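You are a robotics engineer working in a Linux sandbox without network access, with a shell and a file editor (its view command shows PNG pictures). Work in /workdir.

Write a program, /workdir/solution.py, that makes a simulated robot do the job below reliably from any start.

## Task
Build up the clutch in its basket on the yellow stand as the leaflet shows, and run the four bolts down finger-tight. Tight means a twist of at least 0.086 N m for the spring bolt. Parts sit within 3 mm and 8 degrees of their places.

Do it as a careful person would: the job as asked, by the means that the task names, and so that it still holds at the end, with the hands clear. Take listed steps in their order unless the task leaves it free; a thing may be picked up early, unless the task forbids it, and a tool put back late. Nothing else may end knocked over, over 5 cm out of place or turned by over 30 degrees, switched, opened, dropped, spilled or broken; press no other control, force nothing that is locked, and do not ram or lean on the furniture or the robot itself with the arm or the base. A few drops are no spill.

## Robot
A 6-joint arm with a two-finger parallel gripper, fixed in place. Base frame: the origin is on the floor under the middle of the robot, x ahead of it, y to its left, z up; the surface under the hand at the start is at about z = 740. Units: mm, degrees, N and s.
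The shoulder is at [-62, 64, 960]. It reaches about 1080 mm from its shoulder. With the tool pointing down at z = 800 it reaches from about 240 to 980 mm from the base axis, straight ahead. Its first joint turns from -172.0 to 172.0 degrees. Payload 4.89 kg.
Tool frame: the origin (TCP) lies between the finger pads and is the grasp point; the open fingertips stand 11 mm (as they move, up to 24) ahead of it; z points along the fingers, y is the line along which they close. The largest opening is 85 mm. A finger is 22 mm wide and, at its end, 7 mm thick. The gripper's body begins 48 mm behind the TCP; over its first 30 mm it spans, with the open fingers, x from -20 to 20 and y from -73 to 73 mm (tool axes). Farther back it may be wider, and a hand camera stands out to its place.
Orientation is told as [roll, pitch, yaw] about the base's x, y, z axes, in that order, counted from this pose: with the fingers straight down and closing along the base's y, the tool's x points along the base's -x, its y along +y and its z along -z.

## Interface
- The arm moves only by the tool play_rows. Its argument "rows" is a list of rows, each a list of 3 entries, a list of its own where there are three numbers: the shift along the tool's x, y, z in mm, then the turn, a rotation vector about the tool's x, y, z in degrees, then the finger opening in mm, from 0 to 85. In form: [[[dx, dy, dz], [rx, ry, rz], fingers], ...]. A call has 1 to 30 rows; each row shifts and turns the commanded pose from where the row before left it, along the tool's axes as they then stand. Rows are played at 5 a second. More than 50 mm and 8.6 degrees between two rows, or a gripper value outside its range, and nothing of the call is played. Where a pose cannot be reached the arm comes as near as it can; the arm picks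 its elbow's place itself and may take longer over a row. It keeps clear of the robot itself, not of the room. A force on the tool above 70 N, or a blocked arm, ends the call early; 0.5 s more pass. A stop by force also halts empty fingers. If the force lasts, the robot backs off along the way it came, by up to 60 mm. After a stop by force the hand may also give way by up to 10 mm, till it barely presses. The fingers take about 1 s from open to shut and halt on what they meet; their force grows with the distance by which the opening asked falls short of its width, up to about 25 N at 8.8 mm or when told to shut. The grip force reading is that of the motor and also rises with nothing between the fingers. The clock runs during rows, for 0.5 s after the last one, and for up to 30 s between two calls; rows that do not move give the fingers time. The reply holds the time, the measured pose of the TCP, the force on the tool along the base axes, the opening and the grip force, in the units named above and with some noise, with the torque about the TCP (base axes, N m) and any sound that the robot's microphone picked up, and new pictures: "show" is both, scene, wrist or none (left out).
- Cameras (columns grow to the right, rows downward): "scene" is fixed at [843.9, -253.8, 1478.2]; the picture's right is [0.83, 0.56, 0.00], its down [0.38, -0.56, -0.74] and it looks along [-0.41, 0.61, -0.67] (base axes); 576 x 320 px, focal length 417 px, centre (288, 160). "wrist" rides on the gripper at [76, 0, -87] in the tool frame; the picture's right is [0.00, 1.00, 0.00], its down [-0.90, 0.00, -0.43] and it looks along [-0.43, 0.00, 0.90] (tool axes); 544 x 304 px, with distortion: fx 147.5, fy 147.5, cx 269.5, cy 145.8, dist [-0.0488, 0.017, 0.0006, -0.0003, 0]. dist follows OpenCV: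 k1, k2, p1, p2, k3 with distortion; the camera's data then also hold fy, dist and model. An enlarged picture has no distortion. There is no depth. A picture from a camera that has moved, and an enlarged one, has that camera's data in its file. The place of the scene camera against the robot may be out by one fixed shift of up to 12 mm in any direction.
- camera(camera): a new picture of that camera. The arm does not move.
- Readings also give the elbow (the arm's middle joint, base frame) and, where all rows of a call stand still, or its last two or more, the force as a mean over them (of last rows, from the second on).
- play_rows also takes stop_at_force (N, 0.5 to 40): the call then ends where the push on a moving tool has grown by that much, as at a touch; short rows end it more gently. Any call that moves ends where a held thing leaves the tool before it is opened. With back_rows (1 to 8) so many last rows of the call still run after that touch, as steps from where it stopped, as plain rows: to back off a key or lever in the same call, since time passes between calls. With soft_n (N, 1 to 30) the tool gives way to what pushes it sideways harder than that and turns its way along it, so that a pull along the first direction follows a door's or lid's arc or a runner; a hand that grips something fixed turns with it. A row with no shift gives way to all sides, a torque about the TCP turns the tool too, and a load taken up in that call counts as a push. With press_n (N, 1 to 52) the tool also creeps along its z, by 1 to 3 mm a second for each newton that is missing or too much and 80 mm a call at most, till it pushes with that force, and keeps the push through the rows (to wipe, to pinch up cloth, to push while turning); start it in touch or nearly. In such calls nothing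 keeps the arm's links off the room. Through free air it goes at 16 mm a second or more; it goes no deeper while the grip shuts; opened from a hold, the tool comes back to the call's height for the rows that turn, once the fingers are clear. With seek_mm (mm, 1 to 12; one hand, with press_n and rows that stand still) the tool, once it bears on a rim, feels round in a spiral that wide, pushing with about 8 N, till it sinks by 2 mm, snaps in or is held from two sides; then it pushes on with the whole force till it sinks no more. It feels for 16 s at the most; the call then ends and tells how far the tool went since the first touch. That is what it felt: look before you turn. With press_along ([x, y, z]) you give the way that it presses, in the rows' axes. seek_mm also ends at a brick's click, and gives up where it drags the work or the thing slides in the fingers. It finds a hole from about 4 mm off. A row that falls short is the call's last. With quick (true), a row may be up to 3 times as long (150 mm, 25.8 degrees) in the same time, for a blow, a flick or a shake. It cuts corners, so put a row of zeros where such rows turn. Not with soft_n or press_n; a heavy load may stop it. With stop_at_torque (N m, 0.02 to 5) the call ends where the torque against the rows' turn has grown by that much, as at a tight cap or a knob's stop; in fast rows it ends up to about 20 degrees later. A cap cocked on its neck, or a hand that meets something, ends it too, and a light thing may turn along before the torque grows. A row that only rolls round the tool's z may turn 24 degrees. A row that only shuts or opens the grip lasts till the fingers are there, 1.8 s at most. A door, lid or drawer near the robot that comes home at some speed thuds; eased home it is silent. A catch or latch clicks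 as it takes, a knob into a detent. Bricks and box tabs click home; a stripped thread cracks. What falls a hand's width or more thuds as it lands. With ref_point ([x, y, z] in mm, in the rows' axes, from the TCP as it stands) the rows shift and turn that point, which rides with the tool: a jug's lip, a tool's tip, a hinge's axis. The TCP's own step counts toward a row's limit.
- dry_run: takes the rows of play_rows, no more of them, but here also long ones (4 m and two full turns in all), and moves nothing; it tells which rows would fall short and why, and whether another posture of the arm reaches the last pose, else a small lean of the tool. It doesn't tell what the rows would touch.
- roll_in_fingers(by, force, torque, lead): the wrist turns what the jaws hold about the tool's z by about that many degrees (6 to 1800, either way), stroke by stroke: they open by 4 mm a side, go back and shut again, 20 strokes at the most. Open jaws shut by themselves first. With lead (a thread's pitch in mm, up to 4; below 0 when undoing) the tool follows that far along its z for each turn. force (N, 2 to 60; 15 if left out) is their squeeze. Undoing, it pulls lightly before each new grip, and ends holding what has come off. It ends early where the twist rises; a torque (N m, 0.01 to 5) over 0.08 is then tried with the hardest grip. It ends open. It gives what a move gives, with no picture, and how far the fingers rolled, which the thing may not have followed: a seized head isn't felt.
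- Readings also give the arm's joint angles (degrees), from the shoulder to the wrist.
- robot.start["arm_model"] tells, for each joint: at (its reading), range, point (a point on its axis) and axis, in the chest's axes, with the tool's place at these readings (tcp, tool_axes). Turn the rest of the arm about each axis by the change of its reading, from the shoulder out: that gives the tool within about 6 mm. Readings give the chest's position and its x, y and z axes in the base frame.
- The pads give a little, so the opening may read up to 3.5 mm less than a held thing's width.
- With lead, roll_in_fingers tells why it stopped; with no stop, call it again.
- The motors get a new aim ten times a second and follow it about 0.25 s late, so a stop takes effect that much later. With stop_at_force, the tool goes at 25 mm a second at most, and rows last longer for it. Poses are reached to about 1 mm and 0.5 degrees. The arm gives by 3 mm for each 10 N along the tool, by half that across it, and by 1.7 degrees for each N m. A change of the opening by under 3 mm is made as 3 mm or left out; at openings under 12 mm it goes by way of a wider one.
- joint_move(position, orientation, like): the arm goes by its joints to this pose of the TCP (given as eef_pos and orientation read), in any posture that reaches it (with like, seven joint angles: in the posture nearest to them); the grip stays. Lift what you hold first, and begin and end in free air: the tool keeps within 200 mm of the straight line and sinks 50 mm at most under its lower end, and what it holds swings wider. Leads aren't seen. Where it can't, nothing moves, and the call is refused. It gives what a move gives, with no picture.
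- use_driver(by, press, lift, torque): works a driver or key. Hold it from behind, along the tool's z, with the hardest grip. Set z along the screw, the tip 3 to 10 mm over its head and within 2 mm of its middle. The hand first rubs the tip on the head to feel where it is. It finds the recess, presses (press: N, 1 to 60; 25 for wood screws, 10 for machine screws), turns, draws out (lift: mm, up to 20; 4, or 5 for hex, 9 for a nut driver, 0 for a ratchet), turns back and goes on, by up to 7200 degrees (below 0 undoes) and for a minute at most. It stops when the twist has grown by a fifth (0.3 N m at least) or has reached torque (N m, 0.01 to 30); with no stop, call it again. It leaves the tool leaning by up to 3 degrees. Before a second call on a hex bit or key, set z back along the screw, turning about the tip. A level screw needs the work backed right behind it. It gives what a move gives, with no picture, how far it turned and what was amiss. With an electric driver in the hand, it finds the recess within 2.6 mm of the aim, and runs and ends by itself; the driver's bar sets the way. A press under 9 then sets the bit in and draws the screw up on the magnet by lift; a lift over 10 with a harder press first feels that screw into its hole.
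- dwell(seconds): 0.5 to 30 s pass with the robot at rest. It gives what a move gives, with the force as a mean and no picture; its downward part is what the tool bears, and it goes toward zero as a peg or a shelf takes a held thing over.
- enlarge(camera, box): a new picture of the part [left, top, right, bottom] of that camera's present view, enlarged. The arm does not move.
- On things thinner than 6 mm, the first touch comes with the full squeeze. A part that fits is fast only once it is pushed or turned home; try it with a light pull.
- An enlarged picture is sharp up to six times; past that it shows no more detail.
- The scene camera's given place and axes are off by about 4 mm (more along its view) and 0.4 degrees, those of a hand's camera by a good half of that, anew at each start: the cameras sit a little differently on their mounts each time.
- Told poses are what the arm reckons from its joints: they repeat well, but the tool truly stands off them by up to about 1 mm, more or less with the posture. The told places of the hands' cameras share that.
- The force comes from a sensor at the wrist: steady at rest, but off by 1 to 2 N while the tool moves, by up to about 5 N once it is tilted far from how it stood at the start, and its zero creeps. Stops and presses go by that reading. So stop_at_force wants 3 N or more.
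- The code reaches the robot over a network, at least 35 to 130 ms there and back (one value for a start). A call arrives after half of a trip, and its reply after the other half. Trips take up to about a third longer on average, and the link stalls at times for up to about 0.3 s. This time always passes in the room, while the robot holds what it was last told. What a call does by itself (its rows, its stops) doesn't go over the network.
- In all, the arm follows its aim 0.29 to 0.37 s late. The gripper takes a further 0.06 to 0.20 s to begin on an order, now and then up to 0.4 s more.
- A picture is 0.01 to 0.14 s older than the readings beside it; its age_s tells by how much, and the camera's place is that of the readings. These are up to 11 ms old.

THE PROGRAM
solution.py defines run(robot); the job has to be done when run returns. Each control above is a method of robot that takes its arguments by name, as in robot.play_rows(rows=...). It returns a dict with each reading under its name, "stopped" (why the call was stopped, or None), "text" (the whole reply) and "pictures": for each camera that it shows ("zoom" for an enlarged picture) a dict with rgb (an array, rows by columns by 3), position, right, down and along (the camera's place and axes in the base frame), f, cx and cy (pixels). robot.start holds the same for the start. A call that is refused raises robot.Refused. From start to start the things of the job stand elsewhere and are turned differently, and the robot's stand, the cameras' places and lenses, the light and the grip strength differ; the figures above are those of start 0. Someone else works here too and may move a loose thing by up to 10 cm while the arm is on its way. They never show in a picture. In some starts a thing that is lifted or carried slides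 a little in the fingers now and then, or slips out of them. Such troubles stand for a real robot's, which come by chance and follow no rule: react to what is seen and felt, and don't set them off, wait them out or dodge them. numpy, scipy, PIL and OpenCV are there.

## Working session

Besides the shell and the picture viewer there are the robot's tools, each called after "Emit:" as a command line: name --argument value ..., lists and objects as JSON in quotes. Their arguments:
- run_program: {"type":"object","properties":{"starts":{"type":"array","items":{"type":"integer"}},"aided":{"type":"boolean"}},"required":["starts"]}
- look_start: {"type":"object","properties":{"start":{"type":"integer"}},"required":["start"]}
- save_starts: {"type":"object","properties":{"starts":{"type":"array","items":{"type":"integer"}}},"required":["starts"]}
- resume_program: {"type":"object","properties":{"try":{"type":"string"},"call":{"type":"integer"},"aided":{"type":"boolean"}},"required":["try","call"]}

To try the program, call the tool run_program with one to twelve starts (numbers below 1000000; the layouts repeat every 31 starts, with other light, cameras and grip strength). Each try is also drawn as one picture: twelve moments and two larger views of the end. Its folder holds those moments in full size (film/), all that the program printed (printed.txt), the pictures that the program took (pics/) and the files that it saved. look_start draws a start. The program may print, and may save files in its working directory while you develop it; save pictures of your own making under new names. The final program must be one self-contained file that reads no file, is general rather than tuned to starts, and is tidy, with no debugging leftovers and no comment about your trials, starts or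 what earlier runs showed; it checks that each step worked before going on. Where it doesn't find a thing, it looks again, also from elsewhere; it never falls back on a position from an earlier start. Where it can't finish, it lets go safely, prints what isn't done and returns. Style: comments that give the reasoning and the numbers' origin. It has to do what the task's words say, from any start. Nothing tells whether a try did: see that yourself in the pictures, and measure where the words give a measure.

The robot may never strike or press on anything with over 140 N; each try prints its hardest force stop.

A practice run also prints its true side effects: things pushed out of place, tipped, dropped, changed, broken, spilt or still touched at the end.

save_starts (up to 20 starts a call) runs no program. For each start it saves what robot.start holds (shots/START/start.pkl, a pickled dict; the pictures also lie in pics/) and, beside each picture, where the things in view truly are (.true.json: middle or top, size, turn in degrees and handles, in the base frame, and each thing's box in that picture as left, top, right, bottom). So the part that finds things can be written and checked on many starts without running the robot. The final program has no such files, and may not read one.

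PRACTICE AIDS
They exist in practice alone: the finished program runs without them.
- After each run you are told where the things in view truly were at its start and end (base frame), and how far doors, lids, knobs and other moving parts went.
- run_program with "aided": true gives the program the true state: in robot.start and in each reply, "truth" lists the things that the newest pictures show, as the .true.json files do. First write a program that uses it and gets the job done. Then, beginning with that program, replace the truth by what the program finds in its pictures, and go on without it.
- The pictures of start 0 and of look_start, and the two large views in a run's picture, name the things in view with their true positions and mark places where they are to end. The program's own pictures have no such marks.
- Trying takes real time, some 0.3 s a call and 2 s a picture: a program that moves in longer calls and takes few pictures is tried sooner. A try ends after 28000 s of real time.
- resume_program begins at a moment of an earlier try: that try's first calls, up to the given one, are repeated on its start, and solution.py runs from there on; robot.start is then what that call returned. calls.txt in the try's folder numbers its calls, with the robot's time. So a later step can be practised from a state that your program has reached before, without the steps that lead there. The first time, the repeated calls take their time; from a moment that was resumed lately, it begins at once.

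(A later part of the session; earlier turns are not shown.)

Emit:
run_program --starts '[63,65,66,67,69,72,75,76]' --aided false

```text
start 63: the program ran to its end; ended at 1865 s after 628 calls; force stops 0; side effects: none; picture: runs/030_start63/film.png
truly, at the start (base frame, mm): clutch basket middle [414.0, 518.0, 766.0], turned -9.0 degrees; thrust washer middle [142.0, 426.0, 758.0], turned 2.0 degrees; clutch hub middle [220.0, 353.0, 772.0], turned 2.0 degrees; friction plate middle [70.0, 349.0, 758.0], turned 2.0 degrees; steel plate middle [757.0, 365.0, 758.0], turned 0.0 degrees; friction plate middle [65.0, 499.0, 758.0], turned 2.0 degrees; steel plate middle [757.0, 515.0, 758.0], turned 0.0 degrees; friction plate middle [215.0, 503.0, 758.0], turned 2.0 degrees; pressure plate middle [607.0, 515.0, 760.0], turned 0.0 degrees; lifter pin middle [601.0, 281.0, 751.0], turned 8.0 degrees; clutch spring middle [854.0, 429.0, 748.0], turned 94.0 degrees; clutch spring middle [443.0, 319.0, 752.0], turned 24.0 degrees; clutch spring middle [400.0, 330.0, 752.0], turned 94.0 degrees; clutch spring middle [596.0, 400.0, 761.0], turned 36.0 degrees; spring bolt middle [677.0, 482.0, 759.0], turned 134.0 degrees; spring bolt middle [629.0, 352.0, 759.0], turned -35.0 degrees
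truly, at the end (base frame, mm): clutch basket middle [414.0, 518.0, 766.0], turned -9.0 degrees; friction plate middle [414.0, 519.0, 783.0], turned -9.0 degrees; friction plate middle [414.0, 518.0, 778.0], turned -9.0 degrees; pressure plate middle [413.0, 519.0, 796.0], turned 80.0 degrees; lifter pin middle [413.0, 520.0, 806.0], turned 76.0 degrees; clutch spring middle [435.0, 533.0, 805.0], turned 157.0 degrees; clutch spring middle [399.0, 540.0, 805.0], turned 127.0 degrees; clutch spring middle [392.0, 504.0, 805.0], turned 81.0 degrees; clutch spring middle [429.0, 497.0, 805.0], turned 126.0 degrees; spring bolt middle [399.0, 540.0, 816.0], turned -72.0 degrees; spring bolt middle [429.0, 497.0, 816.0], turned -73.0 degrees; spring bolt middle [393.0, 504.0, 816.0], turned -143.0 degrees; spring bolt middle [435.0, 533.0, 816.0], turned -177.0 degrees; leaflet middle [414.0, 767.0, 873.0], turned 2.0 degrees; parts board middle [682.0, 440.0, 752.0], turned 0.0 degrees; parts board middle [142.0, 426.0, 750.0], turned 2.0 degrees

start 65: the program ran to its end; ended at 2292 s after 775 calls; force stops 0; side effects: none; picture: runs/030_start65/film.png
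truly, at the start (base frame, mm): clutch basket middle [23.0, 633.0, 766.0], turned 42.0 degrees; thrust washer middle [-129.0, 423.0, 758.0], turned 45.0 degrees; clutch hub middle [30.0, 405.0, 772.0], turned -14.0 degrees; friction plate middle [-129.0, 317.0, 758.0], turned 45.0 degrees; steel plate middle [348.0, 793.0, 758.0], turned 45.0 degrees; friction plate middle [-235.0, 423.0, 758.0], turned 45.0 degrees; steel plate middle [242.0, 899.0, 758.0], turned 45.0 degrees; friction plate middle [-129.0, 529.0, 758.0], turned 45.0 degrees; pressure plate middle [136.0, 793.0, 760.0], turned 45.0 degrees; clutch spring middle [170.0, 963.0, 748.0], turned 41.0 degrees; clutch spring middle [115.0, 532.0, 752.0], turned 91.0 degrees; clutch spring middle [171.0, 561.0, 752.0], turned -66.0 degrees; clutch spring middle [324.0, 700.0, 761.0], turned 0.0 degrees; spring bolt middle [284.0, 734.0, 759.0], turned -47.0 degrees; spring bolt middle [383.0, 870.0, 750.0], turned -62.0 degrees; spring bolt middle [388.0, 724.0, 751.0], turned -47.0 degrees
truly, at the end (base frame, mm): clutch basket middle [23.0, 633.0, 766.0], turned 42.0 degrees; friction plate middle [23.0, 634.0, 783.0], turned -48.0 degrees; pressure plate middle [23.0, 634.0, 796.0], turned 42.0 degrees; lifter pin middle [22.0, 634.0, 806.0], turned 29.0 degrees; clutch spring middle [48.0, 632.0, 805.0], turned -47.0 degrees; clutch spring middle [-4.0, 635.0, 805.0], turned 11.0 degrees; clutch spring middle [21.0, 608.0, 805.0], turned -48.0 degrees; clutch spring middle [24.0, 659.0, 805.0], turned 40.0 degrees; spring bolt middle [24.0, 660.0, 816.0], turned -66.0 degrees; spring bolt middle [-3.0, 635.0, 816.0], turned -96.0 degrees; spring bolt middle [49.0, 632.0, 816.0], turned 97.0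 degrees; spring bolt middle [21.0, 608.0, 816.0], turned -96.0 degrees; leaflet middle [-175.0, 785.0, 873.0], turned 49.0 degrees; parts board middle [-129.0, 423.0, 750.0], turned 45.0 degrees; parts board middle [242.0, 793.0, 752.0], turned 45.0 degrees
Trying again: the part slipped out of the fingers.
Trying again: the thrust washer has moved.
Trying again: no thrust washer is where one was seen.
Trying again: the thrust washer has slipped.
Trying again: the part slipped out of the fingers.

start 66: the program ran to its end; ended at 2299 s after 832 calls; force stops 0; side effects: none; picture: runs/030_start66/film.png
truly, at the start (base frame, mm): clutch basket middle [588.0, 292.0, 766.0], turned -51.0 degrees; thrust washer middle [316.0, 419.0, 758.0], turned -43.0 degrees; clutch hub middle [286.0, 269.0, 772.0], turned -178.0 degrees; friction plate middle [210.0, 415.0, 758.0], turned -43.0 degrees; steel plate middle [723.0, -65.0, 758.0], turned -45.0 degrees; friction plate middle [312.0, 525.0, 758.0], turned -43.0 degrees; steel plate middle [829.0, 41.0, 758.0], turned -45.0 degrees; friction plate middle [422.0, 424.0, 758.0], turned -43.0 degrees; pressure plate middle [723.0, 147.0, 760.0], turned -45.0 degrees; lifter pin middle [605.0, -42.0, 760.0], turned 109.0 degrees; clutch spring middle [937.0, 53.0, 752.0], turned -149.0 degrees; clutch spring middle [471.0, 214.0, 752.0], turned 9.0 degrees; clutch spring middle [620.0, 149.0, 761.0], turned -142.0 degrees; clutch spring middle [619.0, -108.0, 748.0], turned -40.0 degrees; spring bolt middle [633.0, -21.0, 759.0], turned -107.0 degrees; spring bolt middle [700.0, 62.0, 759.0], turned 12.0 degrees
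truly, at the end (base frame, mm): clutch basket middle [588.0, 292.0, 766.0], turned -51.0 degrees; friction plate middle [588.0, 292.0, 783.0], turned -50.0 degrees; friction plate middle [588.0, 292.0, 778.0], turned -50.0 degrees; pressure plate middle [589.0, 293.0, 796.0], turned -49.0 degrees; lifter pin middle [588.0, 293.0, 806.0], turned 169.0 degrees; clutch spring middle [587.0, 267.0, 805.0], turned -54.0 degrees; clutch spring middle [590.0, 318.0, 805.0], turned 90.0 degrees; clutch spring middle [614.0, 291.0, 805.0], turned -141.0 degrees; clutch spring middle [563.0, 294.0, 805.0], turned -94.0 degrees; spring bolt middle [614.0, 290.0, 816.0], turned 163.0 degrees; spring bolt middle [563.0, 295.0, 816.0], turned 168.0 degrees; spring bolt middle [586.0, 267.0, 816.0], turned 51.0 degrees; spring bolt middle [591.0, 318.0, 815.0], turned -134.0 degrees; leaflet middle [740.0, 477.0, 873.0], turned -41.0 degrees; parts board middle [316.0, 419.0, 750.0], turned -43.0 degrees; parts board middle [723.0, 41.0, 752.0], turned -45.0 degrees
Trying again: the part slipped out of the fingers.
Trying again: the part slipped out of the fingers.
Trying again: the pressure plate has slid in the fingers.
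Trying again: the pressure plate has moved.
Trying again: the part slipped out of the fingers.
Trying again: the bolt has swung in the fingers.
Trying again: no bolt is where one was seen.

start 67: the program ran to its end; ended at 1749 s after 550 calls; force stops 0; side effects: none; picture: runs/030_start67/film.png
truly, at the start (base frame, mm): clutch basket middle [414.0, 402.0, 766.0], turned -10.0 degrees; thrust washer middle [150.0, 336.0, 758.0], turned -3.0 degrees; clutch hub middle [280.0, 214.0, 772.0], turned -93.0 degrees; friction plate middle [71.0, 265.0, 758.0], turned -3.0 degrees; steel plate middle [784.0, 276.0, 758.0], turned 3.0 degrees; friction plate middle [79.0, 415.0, 758.0], turned -3.0 degrees; steel plate middle [777.0, 426.0, 758.0], turned 3.0 degrees; friction plate middle [229.0, 407.0, 758.0], turned -3.0 degrees; pressure plate middle [627.0, 419.0, 760.0], turned 3.0 degrees; lifter pin middle [712.0, 232.0, 760.0], turned -6.0 degrees; clutch spring middle [724.0, 176.0, 748.0], turned 9.0 degrees; clutch spring middle [421.0, 219.0, 752.0], turned -113.0 degrees; clutch spring middle [380.0, 232.0, 752.0], turned 40.0 degrees; clutch spring middle [657.0, 205.0, 761.0], turned 96.0 degrees; spring bolt middle [682.0, 272.0, 764.0], turned 3.0 degrees; spring bolt middle [632.0, 317.0, 764.0], turned 3.0 degrees
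truly, at the end (base frame, mm): clutch basket middle [414.0, 402.0, 766.0], turned -10.0 degrees; friction plate middle [414.0, 402.0, 783.0], turned 80.0 degrees; pressure plate middle [414.0, 402.0, 796.0], turned -10.0 degrees; lifter pin middle [414.0, 401.0, 806.0], turned -31.0 degrees; clutch spring middle [400.0, 423.0, 805.0], turned 48.0 degrees; clutch spring middle [435.0, 416.0, 805.0], turned -100.0 degrees; clutch spring middle [429.0, 381.0, 805.0], turned -23.0 degrees; clutch spring middle [393.0, 386.0, 805.0], turned 124.0 degrees; spring bolt middle [436.0, 416.0, 816.0], turned 64.0 degrees; spring bolt middle [393.0, 387.0, 816.0], turned 44.0 degrees; spring bolt middle [399.0, 423.0, 816.0], turned -68.0 degrees; spring bolt middle [429.0, 380.0, 816.0], turned -71.0 degrees; leaflet middle [434.0, 672.0, 873.0], turned -6.0 degrees; parts board middle [150.0, 336.0, 750.0], turned -3.0 degrees; parts board middle [706.0, 348.0, 752.0], turned 3.0 degrees

start 69: the program ran to its end; ended at 2357 s after 818 calls; force stops 0; side effects: none; picture: runs/030_start69/film.png
truly, at the start (base frame, mm): clutch basket middle [364.0, 443.0, 766.0], turned -96.0 degrees; thrust washer middle [106.0, 426.0, 758.0], turned -4.0 degrees; clutch hub middle [177.0, 297.0, 772.0], turned -155.0 degrees; friction plate middle [27.0, 355.0, 758.0], turned -4.0 degrees; steel plate middle [707.0, 365.0, 758.0], turned 0.0 degrees; friction plate middle [36.0, 505.0, 758.0], turned -4.0 degrees; steel plate middle [707.0, 515.0, 758.0], turned 0.0 degrees; friction plate middle [186.0, 496.0, 758.0], turned -4.0 degrees; pressure plate middle [587.0, 500.0, 760.0], turned 86.0 degrees; lifter pin middle [781.0, 385.0, 760.0],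 turned -166.0 degrees; clutch spring middle [794.0, 724.0, 752.0], turned -112.0 degrees; clutch spring middle [463.0, 481.0, 748.0], turned 100.0 degrees; clutch spring middle [522.0, 280.0, 752.0], turned 154.0 degrees; clutch spring middle [616.0, 331.0, 761.0], turned 81.0 degrees; spring bolt middle [604.0, 378.0, 759.0], turned -148.0 degrees; spring bolt middle [808.0, 363.0, 750.0], turned -2.0 degrees
truly, at the end (base frame, mm): clutch basket middle [364.0, 443.0, 766.0], turned -96.0 degrees; friction plate middle [363.0, 443.0, 783.0], turned -6.0 degrees; pressure plate middle [363.0, 444.0, 796.0], turned 176.0 degrees; lifter pin middle [363.0, 445.0, 806.0], turned -95.0 degrees; clutch spring middle [379.0, 424.0, 805.0], turned -151.0 degrees; clutch spring middle [346.0, 464.0, 805.0], turned -61.0 degrees; clutch spring middle [383.0, 461.0, 805.0], turned 149.0 degrees; clutch spring middle [344.0, 427.0, 805.0], turned 87.0 degrees; spring bolt middle [344.0, 427.0, 816.0], turned -40.0 degrees; spring bolt middle [383.0, 461.0, 816.0], turned -19.0 degrees; spring bolt middle [380.0, 424.0, 816.0], turned -73.0 degrees; spring bolt middle [347.0, 464.0, 816.0], turned -19.0 degrees; leaflet middle [370.0, 779.0, 873.0], turned -7.0 degrees; parts board middle [106.0, 426.0, 750.0], turned -4.0 degrees; parts board middle [632.0, 440.0, 752.0], turned 0.0 degrees
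Trying again: the part slipped out of the fingers.
Trying again: no steel plate is in sight.
Trying again: no steel plate is in sight.
Trying again: the part slipped out of the fingers.
Trying again: the fingers did not close on the bolt.
Trying again: the part slipped out of the fingers.

start 72: the program ran to its end; ended at 2050 s after 668 calls; force stops 0; side effects: none; picture: runs/030_start72/film.png
truly, at the start (base frame, mm): clutch basket middle [356.0, 535.0, 766.0], turned -5.0 degrees; thrust washer middle [78.0, 480.0, 758.0], turned 0.0 degrees; clutch hub middle [242.0, 345.0, 771.0], turned -157.0 degrees; friction plate middle [3.0, 404.0, 758.0], turned 0.0 degrees; steel plate middle [707.0, 415.0, 758.0], turned 0.0 degrees; friction plate middle [3.0, 554.0, 758.0], turned 0.0 degrees; steel plate middle [707.0, 565.0, 758.0], turned 0.0 degrees; friction plate middle [153.0, 555.0, 758.0], turned 0.0 degrees; pressure plate middle [557.0, 565.0, 760.0], turned 0.0 degrees; lifter pin middle [774.0, 491.0, 760.0], turned 161.0 degrees; clutch spring middle [570.0, 317.0, 748.0], turned 80.0 degrees; clutch spring middle [467.0, 468.0, 752.0], turned 83.0 degrees; clutch spring middle [473.0, 335.0, 752.0], turned -114.0 degrees; clutch spring middle [802.0, 435.0, 748.0], turned -91.0 degrees; spring bolt middle [605.0, 415.0, 764.0], turned 0.0 degrees; spring bolt middle [609.0, 480.0, 759.0], turned -170.0 degrees
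truly, at the end (base frame, mm): clutch basket middle [356.0, 535.0, 766.0], turned -5.0 degrees; friction plate middle [356.0, 535.0, 783.0], turned -4.0 degrees; friction plate middle [355.0, 535.0, 778.0], turned -4.0 degrees; pressure plate middle [355.0, 536.0, 796.0], turned 86.0 degrees; lifter pin middle [355.0, 536.0, 806.0], turned -149.0 degrees; clutch spring middle [339.0, 555.0, 805.0], turned -47.0 degrees; clutch spring middle [373.0, 516.0, 805.0], turned 175.0 degrees; clutch spring middle [336.0, 519.0, 805.0], turned -94.0 degrees; clutch spring middle [375.0, 552.0, 805.0], turned -5.0 degrees; spring bolt middle [375.0, 552.0, 816.0], turned -2.0 degrees; spring bolt middle [336.0, 518.0, 816.0], turned -138.0 degrees; spring bolt middle [372.0, 516.0, 816.0], turned 106.0 degrees; spring bolt middle [338.0, 555.0, 816.0], turned -68.0 degrees; leaflet middle [324.0, 799.0, 873.0], turned -2.0 degrees; parts board middle [78.0, 480.0, 750.0], turned 0.0 degrees; parts board middle [632.0, 490.0, 752.0], turned 0.0 degrees
Trying again: the part slipped out of the fingers.
Trying again: no bolt is where one was seen.

start 75: the program ran to its end; ended at 1982 s after 698 calls; force stops 0; side effects: none; picture: runs/030_start75/film.png
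truly, at the start (base frame, mm): clutch basket middle [-10.0, 678.0, 766.0], turned 40.0 degrees; thrust washer middle [-129.0, 423.0, 758.0], turned 45.0 degrees; clutch hub middle [15.0, 446.0, 772.0], turned 42.0 degrees; friction plate middle [-129.0, 317.0, 758.0], turned 45.0 degrees; steel plate middle [354.0, 790.0, 758.0], turned 41.0 degrees; friction plate middle [-235.0, 423.0, 758.0], turned 45.0 degrees; steel plate middle [257.0, 904.0, 758.0], turned 41.0 degrees; friction plate middle [-129.0, 529.0, 758.0], turned 45.0 degrees; pressure plate middle [143.0, 806.0, 760.0], turned 41.0 degrees; lifter pin middle [306.0, 849.0, 760.0], turned -31.0 degrees; clutch spring middle [288.0, 672.0, 757.0], turned 147.0 degrees; clutch spring middle [150.0, 468.0, 752.0], turned 19.0 degrees; clutch spring middle [181.0, 710.0, 761.0], turned -33.0 degrees; clutch spring middle [308.0, 687.0, 761.0], turned 41.0 degrees; spring bolt middle [277.0, 724.0, 764.0], turned 41.0 degrees; spring bolt middle [222.0, 740.0, 759.0], turned 154.0 degrees
truly, at the end (base frame, mm): clutch basket middle [-10.0, 678.0, 766.0], turned 40.0 degrees; friction plate middle [-10.0, 678.0, 783.0], turned 41.0 degrees; pressure plate middle [-11.0, 678.0, 796.0], turned 41.0 degrees; lifter pin middle [-11.0, 678.0, 806.0], turned -54.0 degrees; clutch spring middle [-9.0, 704.0, 805.0], turned -96.0 degrees; clutch spring middle [-36.0, 679.0, 805.0], turned 93.0 degrees; clutch spring middle [-13.0, 652.0, 805.0], turned -22.0 degrees; clutch spring middle [15.0, 676.0, 805.0], turned -17.0 degrees; spring bolt middle [-8.0, 704.0, 816.0], turned 58.0 degrees; spring bolt middle [-12.0, 652.0, 816.0], turned -148.0 degrees; spring bolt middle [16.0, 676.0, 816.0], turned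 97.0 degrees; spring bolt middle [-36.0, 680.0, 816.0], turned 102.0 degrees; leaflet middle [-192.0, 835.0, 873.0], turned 46.0 degrees; parts board middle [-129.0, 423.0, 750.0], turned 45.0 degrees; parts board middle [248.0, 798.0, 752.0], turned 41.0 degrees
Trying again: the part slipped out of the fingers.
Trying again: the part slipped out of the fingers.
Trying again: no bolt is where one was seen.

start 76: the program ran to its end; ended at 1994 s after 684 calls; force stops 0; side effects: none; picture: runs/030_start76/film.png
truly, at the start (base frame, mm): clutch basket middle [420.0, 370.0, 766.0], turned 0.0 degrees; thrust washer middle [150.0, 338.0, 758.0], turned -3.0 degrees; clutch hub middle [305.0, 214.0, 771.0], turned -94.0 degrees; friction plate middle [72.0, 267.0, 758.0], turned -3.0 degrees; steel plate middle [757.0, 265.0, 758.0], turned 0.0 degrees; friction plate middle [79.0, 416.0, 758.0], turned -3.0 degrees; steel plate middle [757.0, 415.0, 758.0], turned 0.0 degrees; friction plate middle [229.0, 409.0, 758.0], turned -3.0 degrees; pressure plate middle [607.0, 415.0, 760.0], turned 0.0 degrees; lifter pin middle [607.0, 265.0, 762.0], turned 0.0 degrees; clutch spring middle [778.0, 512.0, 748.0], turned -7.0 degrees; clutch spring middle [439.0, 200.0, 752.0], turned 110.0 degrees; clutch spring middle [458.0, 522.0, 752.0], turned 133.0 degrees; clutch spring middle [655.0, 217.0, 761.0], turned 0.0 degrees; spring bolt middle [616.0, 334.0, 759.0], turned 140.0 degrees; spring bolt middle [657.0, 162.0, 750.0], turned -97.0 degrees
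truly, at the end (base frame, mm): clutch basket middle [420.0, 370.0, 766.0], turned 0.0 degrees; friction plate middle [420.0, 370.0, 783.0], turned 1.0 degrees; friction plate middle [420.0, 370.0, 778.0], turned -134.0 degrees; pressure plate middle [420.0, 370.0, 796.0], turned 0.0 degrees; lifter pin middle [420.0, 370.0, 806.0], turned -8.0 degrees; clutch spring middle [402.0, 388.0, 805.0], turned -86.0 degrees; clutch spring middle [438.0, 388.0, 805.0], turned 133.0 degrees; clutch spring middle [402.0, 351.0, 805.0], turned 135.0 degrees; clutch spring middle [438.0, 352.0, 805.0], turned -57.0 degrees; spring bolt middle [438.0, 388.0, 816.0], turned -167.0 degrees; spring bolt middle [402.0, 388.0, 816.0], turned -120.0 degrees; spring bolt middle [402.0, 351.0, 816.0], turned 52.0 degrees; spring bolt middle [439.0, 352.0, 816.0], turned -122.0 degrees; leaflet middle [441.0, 660.0, 873.0], turned 1.0 degrees; parts board middle [682.0, 340.0, 752.0], turned 0.0 degrees; parts board middle [150.0, 338.0, 750.0], turned -3.0 degrees
Trying again: the part slipped out of the fingers.
Trying again: the part slipped out of the fingers.
Trying again: no bolt is where one was seen.
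```

View /workdir/runs/030_start66/film.png

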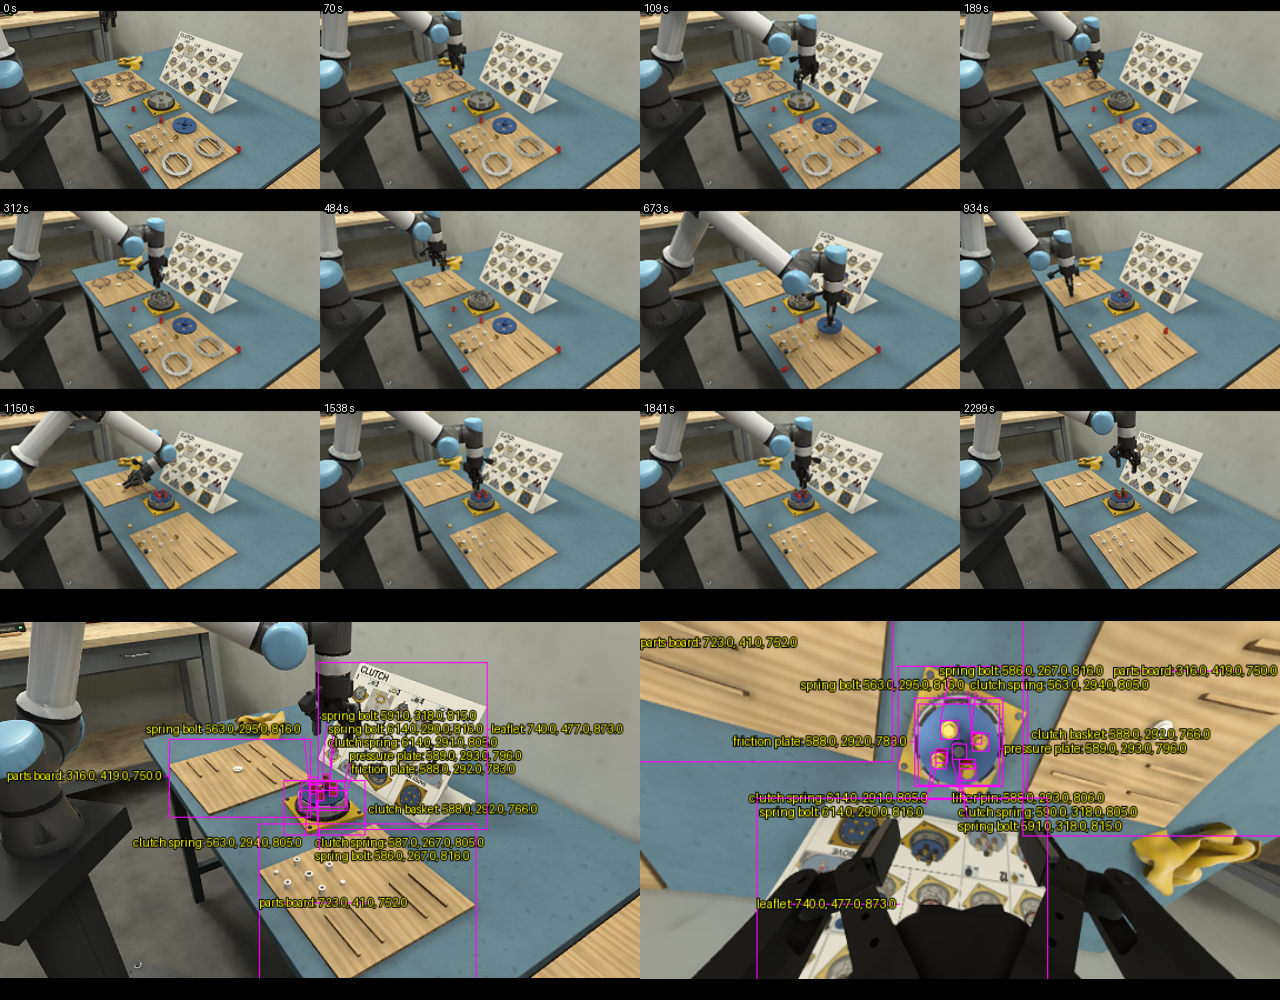

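```bash
cd /workdir; ls runs/030_start65 runs/030_start65/pics | head -20; grep -v "play_rows$\|enlarge$" runs/030_start65/calls.txt | head -30
```

```text
runs/030_start65:
calls.txt
film
film.png
pics
printed.txt
solution.py

runs/030_start65/pics:
000_scene.json
000_scene.png
000_wrist.json
000_wrist.png
004_zoom.json
004_zoom.png
005_zoom.json
005_zoom.png
007_zoom.json
007_zoom.png
010_zoom.json
507 1193.0 s roll_in_fingers
508 1253.9 s roll_in_fingers
509 1279.2 s roll_in_fingers
561 1453.2 s roll_in_fingers
562 1515.0 s roll_in_fingers
563 1548.7 s roll_in_fingers
630 1760.1 s roll_in_fingers
631 1821.3 s roll_in_fingers
632 1854.8 s roll_in_fingers
743 2138.2 s roll_in_fingers
744 2199.9 s roll_in_fingers
745 2235.0 s roll_in_fingers
```

Emit:
run_program --starts '[20,21,22,23,24,25,26,27,28,29,30]' --aided false

```text
start 20: the program ran to its end; ended at 1879 s after 654 calls; force stops 0; side effects: none; picture: runs/031_start20/film.png
truly, at the start (base frame, mm): clutch basket middle [0.0, 594.0, 766.0], turned 45.0 degrees; thrust washer middle [-169.0, 354.0, 758.0], turned 44.0 degrees; clutch hub middle [-22.0, 349.0, 772.0], turned -142.0 degrees; friction plate middle [-171.0, 248.0, 758.0], turned 44.0 degrees; steel plate middle [312.0, 758.0, 758.0], turned 45.0 degrees; friction plate middle [-275.0, 355.0, 758.0], turned 44.0 degrees; steel plate middle [206.0, 864.0, 758.0], turned 45.0 degrees; friction plate middle [-168.0, 460.0, 758.0], turned 44.0 degrees; pressure plate middle [100.0, 758.0, 760.0], turned 45.0 degrees; lifter pin middle [206.0, 652.0, 762.0], turned 45.0 degrees; clutch spring middle [359.0, 852.0, 748.0], turned 125.0 degrees; clutch spring middle [112.0, 495.0, 752.0], turned 39.0 degrees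; clutch spring middle [33.0, 697.0, 752.0], turned -44.0 degrees; clutch spring middle [193.0, 738.0, 761.0], turned -50.0 degrees; spring bolt middle [240.0, 686.0, 764.0], turned 45.0 degrees; spring bolt middle [280.0, 641.0, 759.0], turned -88.0 degrees
truly, at the end (base frame, mm): clutch basket middle [0.0, 594.0, 766.0], turned 45.0 degrees; friction plate middle [0.0, 594.0, 783.0], turned -45.0 degrees; friction plate middle [0.0, 594.0, 778.0], turned -45.0 degrees; pressure plate middle [-1.0, 594.0, 796.0], turned 45.0 degrees; lifter pin middle [-1.0, 594.0, 806.0], turned 41.0 degrees; clutch spring middle [-1.0, 620.0, 805.0], turned -145.0 degrees; clutch spring middle [0.0, 569.0, 805.0], turned 47.0 degrees; clutch spring middle [-26.0, 594.0, 805.0], turned -101.0 degrees; clutch spring middle [26.0, 594.0, 805.0], turned -87.0 degrees; spring bolt middle [0.0, 568.0, 816.0], turned 101.0 degrees; spring bolt middle [0.0, 620.0, 816.0], turned -64.0 degrees; spring bolt middle [-26.0, 594.0, 816.0], turned -13.0 degrees; spring bolt middle [26.0, 594.0, 816.0], turned 111.0 degrees; leaflet middle [-229.0, 794.0, 873.0], turned 29.0 degrees; parts board middle [207.0, 758.0, 752.0], turned 45.0 degrees; parts board middle [-169.0, 354.0, 750.0], turned 44.0 degrees
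Trying again: the part slipped out of the fingers.
Trying again: the part slipped out of the fingers.

start 21: the program ran to its end; ended at 1767 s after 584 calls; force stops 0; side effects: none; picture: runs/031_start21/film.png
truly, at the start (base frame, mm): clutch basket middle [6.0, 644.0, 766.0], turned 49.0 degrees; thrust washer middle [-130.0, 415.0, 758.0], turned 44.0 degrees; clutch hub middle [39.0, 402.0, 772.0], turned -40.0 degrees; friction plate middle [-132.0, 309.0, 758.0], turned 44.0 degrees; steel plate middle [353.0, 799.0, 758.0], turned 46.0 degrees; friction plate middle [-236.0, 417.0, 758.0], turned 44.0 degrees; steel plate middle [246.0, 904.0, 758.0], turned 46.0 degrees; friction plate middle [-129.0, 521.0, 758.0], turned 44.0 degrees; pressure plate middle [141.0, 796.0, 760.0], turned 46.0 degrees; lifter pin middle [249.0, 691.0, 762.0], turned 46.0 degrees; clutch spring middle [287.0, 838.0, 761.0], turned -59.0 degrees; clutch spring middle [131.0, 576.0, 752.0], turned 118.0 degrees; clutch spring middle [136.0, 490.0, 752.0], turned 95.0 degrees; clutch spring middle [327.0, 720.0, 761.0], turned -67.0 degrees; spring bolt middle [407.0, 699.0, 750.0], turned -142.0 degrees; spring bolt middle [340.0, 673.0, 751.0], turned -89.0 degrees
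truly, at the end (base frame, mm): clutch basket middle [6.0, 644.0, 766.0], turned 49.0 degrees; friction plate middle [5.0, 644.0, 783.0], turned -40.0 degrees; friction plate middle [5.0, 644.0, 778.0], turned -40.0 degrees; pressure plate middle [5.0, 644.0, 796.0], turned 50.0 degrees; lifter pin middle [6.0, 644.0, 806.0], turned 40.0 degrees; clutch spring middle [-20.0, 642.0, 805.0], turned -131.0 degrees; clutch spring middle [7.0, 618.0, 805.0], turned 139.0 degrees; clutch spring middle [31.0, 646.0, 805.0], turned 41.0 degrees; clutch spring middle [3.0, 669.0, 805.0], turned -52.0 degrees; spring bolt middle [31.0, 646.0, 816.0], turned -14.0 degrees; spring bolt middle [7.0, 618.0, 816.0], turned -91.0 degrees; spring bolt middle [-21.0, 642.0, 816.0], turned -15.0 degrees; spring bolt middle [4.0, 670.0, 816.0], turned 129.0 degrees; leaflet middle [-160.0, 832.0, 873.0], turned 48.0 degrees; parts board middle [-130.0, 415.0, 750.0], turned 44.0 degrees; parts board middle [247.0, 797.0, 752.0], turned 46.0 degrees
Trying again: no bolt is where one was seen.

start 22: the program ran to its end; ended at 2314 s after 813 calls; force stops 0; side effects: none; picture: runs/031_start22/film.png
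truly, at the start (base frame, mm): clutch basket middle [418.0, 483.0, 766.0], turned -4.0 degrees; thrust washer middle [164.0, 441.0, 758.0], turned -1.0 degrees; clutch hub middle [314.0, 294.0, 772.0], turned -113.0 degrees; friction plate middle [89.0, 367.0, 758.0], turned -1.0 degrees; steel plate middle [757.0, 365.0, 758.0], turned 0.0 degrees; friction plate middle [90.0, 517.0, 758.0], turned -1.0 degrees; steel plate middle [757.0, 515.0, 758.0], turned 0.0 degrees; friction plate middle [240.0, 515.0, 758.0], turned -1.0 degrees; pressure plate middle [607.0, 515.0, 760.0], turned 0.0 degrees; clutch spring middle [681.0, 492.0, 761.0], turned 98.0 degrees; clutch spring middle [539.0, 291.0, 761.0], turned 79.0 degrees; clutch spring middle [428.0, 282.0, 752.0], turned 10.0 degrees; clutch spring middle [689.0, 266.0, 748.0], turned -167.0 degrees; spring bolt middle [661.0, 392.0, 759.0], turned -98.0 degrees; spring bolt middle [607.0, 413.0, 764.0], turned 0.0 degrees; spring bolt middle [480.0, 318.0, 750.0], turned -169.0 degrees
truly, at the end (base frame, mm): clutch basket middle [418.0, 483.0, 766.0], turned -4.0 degrees; friction plate middle [418.0, 483.0, 783.0], turned -3.0 degrees; friction plate middle [417.0, 483.0, 778.0], turned -3.0 degrees; pressure plate middle [418.0, 483.0, 796.0], turned -4.0 degrees; lifter pin middle [417.0, 482.0, 806.0], turned -35.0 degrees; clutch spring middle [398.0, 466.0, 805.0], turned 138.0 degrees; clutch spring middle [437.0, 499.0, 805.0], turned 76.0 degrees; clutch spring middle [434.0, 463.0, 805.0], turned -49.0 degrees; clutch spring middle [401.0, 503.0, 805.0], turned -140.0 degrees; spring bolt middle [398.0, 466.0, 816.0], turned 139.0 degrees; spring bolt middle [437.0, 499.0, 816.0],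 turned 14.0 degrees; spring bolt middle [400.0, 502.0, 816.0], turned -67.0 degrees; spring bolt middle [434.0, 463.0, 816.0], turned 51.0 degrees; leaflet middle [398.0, 777.0, 873.0], turned -15.0 degrees; parts board middle [164.0, 441.0, 750.0], turned -1.0 degrees; parts board middle [682.0, 440.0, 752.0], turned 0.0 degrees
Trying again: the part slipped out of the fingers.
Trying again: the part slipped out of the fingers.
Trying again: the part slipped out of the fingers.
Trying again: the part slipped out of the fingers.
Trying again: the part slipped out of the fingers.
Trying again: the part slipped out of the fingers.
Trying again: the part slipped out of the fingers.

start 23: the program ran to its end; ended at 1900 s after 650 calls; force stops 0; side effects: none; picture: runs/031_start23/film.png
truly, at the start (base frame, mm): clutch basket middle [680.0, 91.0, 766.0], turned -93.0 degrees; thrust washer middle [635.0, 349.0, 758.0], turned -91.0 degrees; clutch hub middle [509.0, 217.0, 772.0], turned -168.0 degrees; friction plate middle [561.0, 425.0, 758.0], turned -91.0 degrees; steel plate middle [565.0, -257.0, 758.0], turned -90.0 degrees; friction plate middle [711.0, 423.0, 758.0], turned -91.0 degrees; steel plate middle [715.0, -257.0, 758.0], turned -90.0 degrees; friction plate middle [709.0, 273.0, 758.0], turned -91.0 degrees; pressure plate middle [715.0, -107.0, 760.0], turned -90.0 degrees; lifter pin middle [487.0, -254.0, 751.0], turned 121.0 degrees; clutch spring middle [546.0, -97.0, 761.0], turned 161.0 degrees; clutch spring middle [576.0, 70.0, 752.0], turned 172.0 degrees; clutch spring middle [783.0, 61.0, 752.0], turned 83.0 degrees; clutch spring middle [517.0, -155.0, 761.0], turned -90.0 degrees; spring bolt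 middle [621.0, -142.0, 759.0], turned -102.0 degrees; spring bolt middle [714.0, -371.0, 750.0], turned 157.0 degrees
truly, at the end (base frame, mm): clutch basket middle [680.0, 91.0, 766.0], turned -93.0 degrees; friction plate middle [680.0, 91.0, 783.0], turned -92.0 degrees; pressure plate middle [680.0, 92.0, 796.0], turned -92.0 degrees; lifter pin middle [680.0, 91.0, 806.0], turned 122.0 degrees; clutch spring middle [699.0, 108.0, 805.0], turned -154.0 degrees; clutch spring middle [697.0, 72.0, 805.0], turned 130.0 degrees; clutch spring middle [662.0, 110.0, 805.0], turned 37.0 degrees; clutch spring middle [661.0, 73.0, 805.0], turned 4.0 degrees; spring bolt middle [662.0, 110.0, 816.0], turned 134.0 degrees; spring bolt middle [660.0, 74.0, 816.0], turned 26.0 degrees; spring bolt middle [697.0, 72.0, 816.0], turned 160.0 degrees; spring bolt middle [699.0, 109.0, 816.0], turned 148.0 degrees; leaflet middle [965.0, 124.0, 873.0], turned -107.0 degrees; parts board middle [635.0, 349.0, 750.0], turned -91.0 degrees; parts board middle [640.0, -182.0, 752.0], turned -90.0 degrees
Trying again: the part slipped out of the fingers.
Trying again: the part slipped out of the fingers.

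start 24: the program ran to its end; ended at 1854 s after 606 calls; force stops 0; side effects: none; picture: runs/031_start24/film.png
truly, at the start (base frame, mm): clutch basket middle [635.0, 59.0, 766.0], turned -44.0 degrees; thrust washer middle [422.0, 204.0, 758.0], turned -45.0 degrees; clutch hub middle [387.0, 72.0, 772.0], turned -48.0 degrees; friction plate middle [316.0, 204.0, 758.0], turned -45.0 degrees; steel plate middle [793.0, -277.0, 758.0], turned -45.0 degrees; friction plate middle [422.0, 310.0, 758.0], turned -45.0 degrees; steel plate middle [899.0, -171.0, 758.0], turned -45.0 degrees; friction plate middle [528.0, 204.0, 758.0], turned -45.0 degrees; pressure plate middle [793.0, -65.0, 760.0], turned -45.0 degrees; lifter pin middle [687.0, -171.0, 762.0], turned -45.0 degrees; clutch spring middle [803.0, -161.0, 761.0], turned -148.0 degrees; clutch spring middle [518.0, -95.0, 752.0], turned 108.0 degrees; clutch spring middle [668.0, -122.0, 761.0], turned -10.0 degrees; clutch spring middle [929.0, -354.0, 752.0], turned 16.0 degrees; spring bolt middle [751.0, -206.0, 759.0], turned -8.0 degrees; spring bolt middle [721.0, -137.0, 764.0], turned -45.0 degrees
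truly, at the end (base frame, mm): clutch basket middle [635.0, 59.0, 766.0], turned -44.0 degrees; friction plate middle [635.0, 59.0, 783.0], turned -133.0 degrees; pressure plate middle [635.0, 60.0, 796.0], turned -43.0 degrees; lifter pin middle [635.0, 60.0, 806.0], turned -56.0 degrees; clutch spring middle [636.0, 34.0, 805.0], turned 145.0 degrees; clutch spring middle [661.0, 60.0, 805.0], turned 136.0 degrees; clutch spring middle [609.0, 58.0, 805.0], turned -44.0 degrees; clutch spring middle [634.0, 85.0, 805.0], turned -43.0 degrees; spring bolt middle [661.0, 60.0, 816.0], turned -152.0 degrees; spring bolt middle [634.0, 85.0, 816.0], turned -105.0 degrees; spring bolt middle [636.0, 33.0, 816.0], turned -64.0 degrees; spring bolt middle [609.0, 59.0, 816.0], turned 127.0 degrees; leaflet middle [799.0, 225.0, 873.0], turned -41.0 degrees; parts board middle [422.0, 204.0, 750.0], turned -45.0 degrees; parts board middle [793.0, -171.0, 752.0], turned -45.0 degrees
Trying again: no bolt is where one was seen.

start 25: the program ran to its end; ended at 1770 s after 571 calls; force stops 0; side effects: none; picture: runs/031_start25/film.png
truly, at the start (base frame, mm): clutch basket middle [729.0, 189.0, 766.0], turned -46.0 degrees; thrust washer middle [467.0, 357.0, 758.0], turned -44.0 degrees; clutch hub middle [487.0, 154.0, 772.0], turned -51.0 degrees; friction plate middle [361.0, 355.0, 758.0], turned -44.0 degrees; steel plate middle [861.0, -148.0, 758.0], turned -49.0 degrees; friction plate middle [466.0, 463.0, 758.0], turned -44.0 degrees; steel plate middle [973.0, -49.0, 758.0], turned -49.0 degrees; friction plate middle [574.0, 358.0, 758.0], turned -44.0 degrees; pressure plate middle [874.0, 64.0, 760.0], turned -49.0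 degrees; lifter pin middle [762.0, -35.0, 762.0], turned -49.0 degrees; clutch spring middle [829.0, -40.0, 761.0], turned -49.0 degrees; clutch spring middle [590.0, 84.0, 752.0], turned -115.0 degrees; clutch spring middle [691.0, 60.0, 752.0], turned 69.0 degrees; clutch spring middle [757.0, -103.0, 761.0], turned -49.0 degrees; spring bolt middle [793.0, -71.0, 764.0], turned -49.0 degrees; spring bolt middle [815.0, -12.0, 759.0], turned -87.0 degrees
truly, at the end (base frame, mm): clutch basket middle [729.0, 189.0, 766.0], turned -46.0 degrees; friction plate middle [729.0, 189.0, 783.0], turned -46.0 degrees; pressure plate middle [729.0, 189.0, 796.0], turned 44.0 degrees; lifter pin middle [729.0, 189.0, 806.0], turned 13.0 degrees; clutch spring middle [728.0, 164.0, 805.0], turned 89.0 degrees; clutch spring middle [729.0, 215.0, 805.0], turned -22.0 degrees; clutch spring middle [754.0, 189.0, 805.0], turned 72.0 degrees; clutch spring middle [702.0, 190.0, 805.0], turned -34.0 degrees; spring bolt middle [755.0, 189.0, 816.0], turned -25.0 degrees; spring bolt middle [703.0, 189.0, 816.0], turned 105.0 degrees; spring bolt middle [728.0, 163.0, 816.0], turned 69.0 degrees; spring bolt middle [729.0, 215.0, 816.0], turned 10.0 degrees; leaflet middle [872.0, 407.0, 873.0], turned -37.0 degrees; parts board middle [868.0, -42.0, 752.0], turned -49.0 degrees; parts board middle [467.0, 357.0, 750.0], turned -44.0 degrees

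start 26: the program ran to its end; ended at 2058 s after 739 calls; force stops 0; side effects: none; picture: runs/031_start26/film.png
truly, at the start (base frame, mm): clutch basket middle [474.0, 383.0, 766.0], turned -172.0 degrees; thrust washer middle [185.0, 374.0, 758.0], turned 0.0 degrees; clutch hub middle [271.0, 262.0, 772.0], turned 96.0 degrees; friction plate middle [110.0, 299.0, 758.0], turned 0.0 degrees; steel plate middle [807.0, 315.0, 758.0], turned 0.0 degrees; friction plate middle [110.0, 449.0, 758.0], turned 0.0 degrees; steel plate middle [807.0, 465.0, 758.0], turned 0.0 degrees; friction plate middle [260.0, 449.0, 758.0], turned 0.0 degrees; pressure plate middle [671.0, 468.0, 760.0], turned 25.0 degrees; lifter pin middle [889.0, 494.0, 751.0], turned 86.0 degrees; clutch spring middle [898.0, 387.0, 748.0], turned 93.0 degrees; clutch spring middle [625.0, 306.0, 761.0], turned -60.0 degrees; clutch spring middle [489.0, 538.0, 752.0], turned 33.0 degrees; clutch spring middle [717.0, 214.0, 748.0], turned 95.0 degrees; spring bolt middle [718.0, 267.0, 759.0], turned -22.0 degrees; spring bolt middle [886.0, 282.0, 751.0], turned -60.0 degrees
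truly, at the end (base frame, mm): clutch basket middle [474.0, 383.0, 766.0], turned -172.0 degrees; friction plate middle [473.0, 383.0, 783.0], turned -82.0 degrees; pressure plate middle [473.0, 383.0, 796.0], turned 9.0 degrees; lifter pin middle [473.0, 383.0, 806.0], turned 44.0 degrees; clutch spring middle [453.0, 398.0, 805.0], turned 157.0 degrees; clutch spring middle [458.0, 362.0, 805.0], turned 21.0 degrees; clutch spring middle [488.0, 404.0, 805.0], turned 42.0 degrees; clutch spring middle [494.0, 368.0, 805.0], turned 112.0 degrees; spring bolt middle [489.0, 404.0, 816.0], turned -121.0 degrees; spring bolt middle [453.0, 399.0, 816.0], turned -15.0 degrees; spring bolt middle [494.0, 367.0, 816.0], turned -58.0 degrees; spring bolt middle [458.0, 362.0, 816.0], turned 51.0 degrees; parts board middle [732.0, 390.0, 752.0], turned 0.0 degrees; leaflet middle [427.0, 722.0, 873.0], turned 11.0 degrees; parts board middle [185.0, 374.0, 750.0], turned 0.0 degrees
Trying again: the part slipped out of the fingers.
Trying again: the part slipped out of the fingers.
Trying again: the part slipped out of the fingers.

start 27: the program ran to its end; ended at 2085 s after 769 calls; force stops 0; side effects: none; picture: runs/031_start27/film.png
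truly, at the start (base frame, mm): clutch basket middle [370.0, 420.0, 766.0], turned 0.0 degrees; thrust washer middle [108.0, 390.0, 758.0], turned 0.0 degrees; clutch hub middle [219.0, 330.0, 772.0], turned -102.0 degrees; friction plate middle [33.0, 315.0, 758.0], turned 0.0 degrees; steel plate middle [707.0, 315.0, 758.0], turned 0.0 degrees; friction plate middle [33.0, 465.0, 758.0], turned 0.0 degrees; steel plate middle [707.0, 465.0, 758.0], turned 0.0 degrees; friction plate middle [183.0, 465.0, 758.0], turned 0.0 degrees; pressure plate middle [557.0, 465.0, 760.0], turned 0.0 degrees; lifter pin middle [661.0, 547.0, 751.0], turned -143.0 degrees; clutch spring middle [619.0, 231.0, 752.0], turned 30.0 degrees; clutch spring middle [328.0, 263.0, 752.0], turned -174.0 degrees; clutch spring middle [469.0, 362.0, 748.0], turned -99.0 degrees; clutch spring middle [571.0, 348.0, 761.0], turned -121.0 degrees; spring bolt middle [550.0, 228.0, 750.0], turned -26.0 degrees; spring bolt middle [700.0, 384.0, 759.0], turned -132.0 degrees
truly, at the end (base frame, mm): clutch basket middle [370.0, 420.0, 766.0], turned 0.0 degrees; friction plate middle [370.0, 419.0, 783.0], turned -90.0 degrees; pressure plate middle [371.0, 420.0, 796.0], turned 1.0 degrees; lifter pin middle [370.0, 420.0, 806.0], turned -165.0 degrees; clutch spring middle [388.0, 402.0, 805.0], turned -30.0 degrees; clutch spring middle [352.0, 401.0, 805.0], turned -158.0 degrees; clutch spring middle [388.0, 439.0, 805.0], turned -76.0 degrees; clutch spring middle [351.0, 438.0, 805.0], turned -134.0 degrees; spring bolt middle [352.0, 438.0, 816.0], turned 117.0 degrees; spring bolt middle [352.0, 401.0, 816.0], turned -131.0 degrees; spring bolt middle [389.0, 401.0, 816.0],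 turned -64.0 degrees; spring bolt middle [389.0, 438.0, 816.0], turned -168.0 degrees; leaflet middle [349.0, 671.0, 873.0], turned -1.0 degrees; parts board middle [632.0, 390.0, 752.0], turned 0.0 degrees; parts board middle [108.0, 390.0, 750.0], turned 0.0 degrees
Trying again: the part slipped out of the fingers.
Trying again: the part slipped out of the fingers.
Trying again: the part slipped out of the fingers.
Trying again: no bolt is where one was seen.

start 28: the program ran to its end; ended at 2060 s after 711 calls; force stops 0; side effects: none; picture: runs/031_start28/film.png
truly, at the start (base frame, mm): clutch basket middle [422.0, 400.0, 766.0], turned 10.0 degrees; thrust washer middle [156.0, 315.0, 758.0], turned -1.0 degrees; clutch hub middle [229.0, 239.0, 772.0], turned -1.0 degrees; friction plate middle [79.0, 242.0, 758.0], turned -1.0 degrees; steel plate middle [757.0, 265.0, 758.0], turned 0.0 degrees; friction plate middle [82.0, 392.0, 758.0], turned -1.0 degrees; steel plate middle [757.0, 415.0, 758.0], turned 0.0 degrees; friction plate middle [232.0, 389.0, 758.0], turned -1.0 degrees; pressure plate middle [607.0, 415.0, 760.0], turned 0.0 degrees; lifter pin middle [672.0, 312.0, 760.0], turned -165.0 degrees; clutch spring middle [626.0, 244.0, 761.0], turned 108.0 degrees; clutch spring middle [458.0, 277.0, 752.0], turned 85.0 degrees; clutch spring middle [402.0, 230.0, 752.0], turned 131.0 degrees; clutch spring middle [655.0, 217.0, 761.0], turned 0.0 degrees; spring bolt middle [638.0, 269.0, 757.0], turned 31.0 degrees; spring bolt middle [607.0, 313.0, 764.0], turned 0.0 degrees
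truly, at the end (base frame, mm): clutch basket middle [422.0, 400.0, 766.0], turned 10.0 degrees; friction plate middle [422.0, 400.0, 783.0], turned 10.0 degrees; friction plate middle [422.0, 400.0, 778.0], turned -80.0 degrees; pressure plate middle [421.0, 401.0, 796.0], turned 10.0 degrees; lifter pin middle [421.0, 401.0, 806.0], turned -68.0 degrees; clutch spring middle [400.0, 415.0, 805.0], turned 99.0 degrees; clutch spring middle [407.0, 379.0, 805.0], turned 100.0 degrees; clutch spring middle [435.0, 422.0, 805.0], turned -171.0 degrees; clutch spring middle [442.0, 386.0, 805.0], turned -50.0 degrees; spring bolt middle [436.0, 422.0, 816.0], turned 85.0 degrees; spring bolt middle [400.0, 415.0, 816.0], turned -49.0 degrees; spring bolt middle [407.0, 379.0, 816.0], turned 64.0 degrees; spring bolt middle [443.0, 386.0, 816.0], turned 71.0 degrees; leaflet middle [429.0, 649.0, 873.0], turned -6.0 degrees; parts board middle [682.0, 340.0, 752.0], turned 0.0 degrees; parts board middle [156.0, 315.0, 750.0], turned -1.0 degrees
Trying again: the part slipped out of the fingers.
Trying again: the fingers did not close on the steel plate.
Trying again: the fingers did not close on the steel plate.
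Trying again: the spring has moved.

start 29: the program ran to its end; ended at 852 s after 475 calls; force stops 0; side effects: none; picture: runs/031_start29/film.png
truly, at the start (base frame, mm): clutch basket middle [3.0, 737.0, 766.0], turned -50.0 degrees; thrust washer middle [-129.0, 489.0, 758.0], turned 46.0 degrees; clutch hub middle [12.0, 467.0, 772.0], turned -83.0 degrees; friction plate middle [-128.0, 383.0, 758.0], turned 46.0 degrees; steel plate middle [348.0, 864.0, 758.0], turned 45.0 degrees; friction plate middle [-235.0, 488.0, 758.0], turned 46.0 degrees; steel plate middle [242.0, 970.0, 758.0], turned 45.0 degrees; friction plate middle [-130.0, 595.0, 758.0], turned 46.0 degrees; pressure plate middle [136.0, 864.0, 760.0], turned 45.0 degrees; lifter pin middle [266.0, 837.0, 760.0], turned -155.0 degrees; clutch spring middle [219.0, 817.0, 757.0], turned 86.0 degrees; clutch spring middle [227.0, 747.0, 761.0], turned -42.0 degrees; clutch spring middle [131.0, 552.0, 752.0], turned 128.0 degrees; clutch spring middle [426.0, 907.0, 752.0], turned -89.0 degrees; spring bolt middle [363.0, 959.0, 751.0], turned -16.0 degrees; spring bolt middle [296.0, 743.0, 759.0], turned -2.0 degrees
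truly, at the end (base frame, mm): clutch basket middle [3.0, 737.0, 766.0], turned -50.0 degrees; clutch hub middle [3.0, 737.0, 791.0], turned -50.0 degrees; friction plate middle [3.0, 736.0, 778.0], turned 40.0 degrees; steel plate middle [242.0, 970.0, 758.0], turned 45.0 degrees; friction plate middle [-98.0, 633.0, 754.0], turned 46.0 degrees; pressure plate middle [136.0, 864.0, 760.0], turned 45.0 degrees; lifter pin middle [303.0, 779.0, 760.0], turned -154.0 degrees; clutch spring middle [219.0, 817.0, 757.0], turned 86.0 degrees; clutch spring middle [227.0, 747.0, 761.0], turned -42.0 degrees; clutch spring middle [131.0, 552.0, 752.0], turned 128.0 degrees; clutch spring middle [426.0, 907.0, 752.0], turned -89.0 degrees; spring bolt middle [363.0, 959.0, 751.0], turned -16.0 degrees; spring bolt middle [296.0, 743.0, 759.0], turned -2.0 degrees; spring bolt middle [177.0, 658.0, 750.0], turned 69.0 degrees; spring bolt middle [326.0, 732.0, 751.0], turned 17.0 degrees; parts board middle [242.0, 864.0, 752.0], turned 45.0 degrees
Trying again: the part slipped out of the fingers.
Trying again: the part slipped out of the fingers.
Trying again: there is no room to grip the steel plate.
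Trying again: there is no room to grip the steel plate.
Trying again: there is no room to grip the steel plate.
Trying again: there is no room to grip the steel plate.
Trying again: there is no room to grip the steel plate.
Trying again: there is no room to grip the steel plate.
Trying again: there is no room to grip the steel plate.
Trying again: there is no room to grip the steel plate.
Trying again: there is no room to grip the steel plate.
Trying again: there is no room to grip the steel plate.
Trying again: there is no room to grip the steel plate.
Trying again: there is no room to grip the steel plate.
Stopped: there is no room to grip the steel plate. Not done: fit a steel plate, fit a friction plate, fit the pressure plate, find the small parts, fit a spring, fit a spring, fit a spring, fit a spring, fit a bolt and run it down, fit a bolt and run it down, fit a bolt and run it down, fit a bolt and run it down, fit the lifter pin.

start 30: the program ran to its end; ended at 1795 s after 607 calls; force stops 0; side effects: none; picture: runs/031_start30/film.png
truly, at the start (base frame, mm): clutch basket middle [498.0, -597.0, 766.0], turned -124.0 degrees; thrust washer middle [626.0, -349.0, 758.0], turned -133.0 degrees; clutch hub middle [502.0, -324.0, 772.0], turned 43.0 degrees; friction plate middle [622.0, -243.0, 758.0], turned -133.0 degrees; steel plate middle [140.0, -717.0, 758.0], turned -139.0 degrees; friction plate middle [732.0, -346.0, 758.0], turned -133.0 degrees; steel plate middle [238.0, -830.0, 758.0], turned -139.0 degrees; friction plate middle [630.0, -455.0, 758.0], turned -133.0 degrees; pressure plate middle [351.0, -733.0, 760.0], turned -139.0 degrees; lifter pin middle [254.0, -619.0, 762.0], turned -139.0 degrees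; clutch spring middle [252.0, -710.0, 761.0], turned -124.0 degrees; clutch spring middle [365.0, -513.0, 752.0], turned -99.0 degrees; clutch spring middle [306.0, -625.0, 761.0], turned -175.0 degrees; clutch spring middle [131.0, -601.0, 748.0], turned -148.0 degrees; spring bolt middle [200.0, -601.0, 757.0], turned 34.0 degrees; spring bolt middle [285.0, -655.0, 764.0], turned -139.0 degrees
truly, at the end (base frame, mm): clutch basket middle [498.0, -597.0, 766.0], turned -124.0 degrees; friction plate middle [498.0, -598.0, 783.0], turned -123.0 degrees; pressure plate middle [499.0, -598.0, 796.0], turned -123.0 degrees; lifter pin middle [499.0, -598.0, 806.0], turned -83.0 degrees; clutch spring middle [473.0, -603.0, 805.0], turned -26.0 degrees; clutch spring middle [504.0, -623.0, 805.0], turned -102.0 degrees; clutch spring middle [493.0, -573.0, 805.0], turned -169.0 degrees; clutch spring middle [524.0, -593.0, 805.0], turned -125.0 degrees; spring bolt middle [503.0, -623.0, 816.0], turned 83.0 degrees; spring bolt middle [493.0, -572.0, 816.0], turned -127.0 degrees; spring bolt middle [473.0, -603.0, 816.0], turned -60.0 degrees; spring bolt middle [524.0, -593.0, 816.0], turned 126.0 degrees; leaflet middle [702.0, -717.0, 873.0], turned -129.0 degrees; parts board middle [626.0, -349.0, 750.0], turned -133.0 degrees; parts board middle [246.0, -725.0, 752.0], turned -139.0 degrees
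Trying again: no bolt is where one was seen.
```

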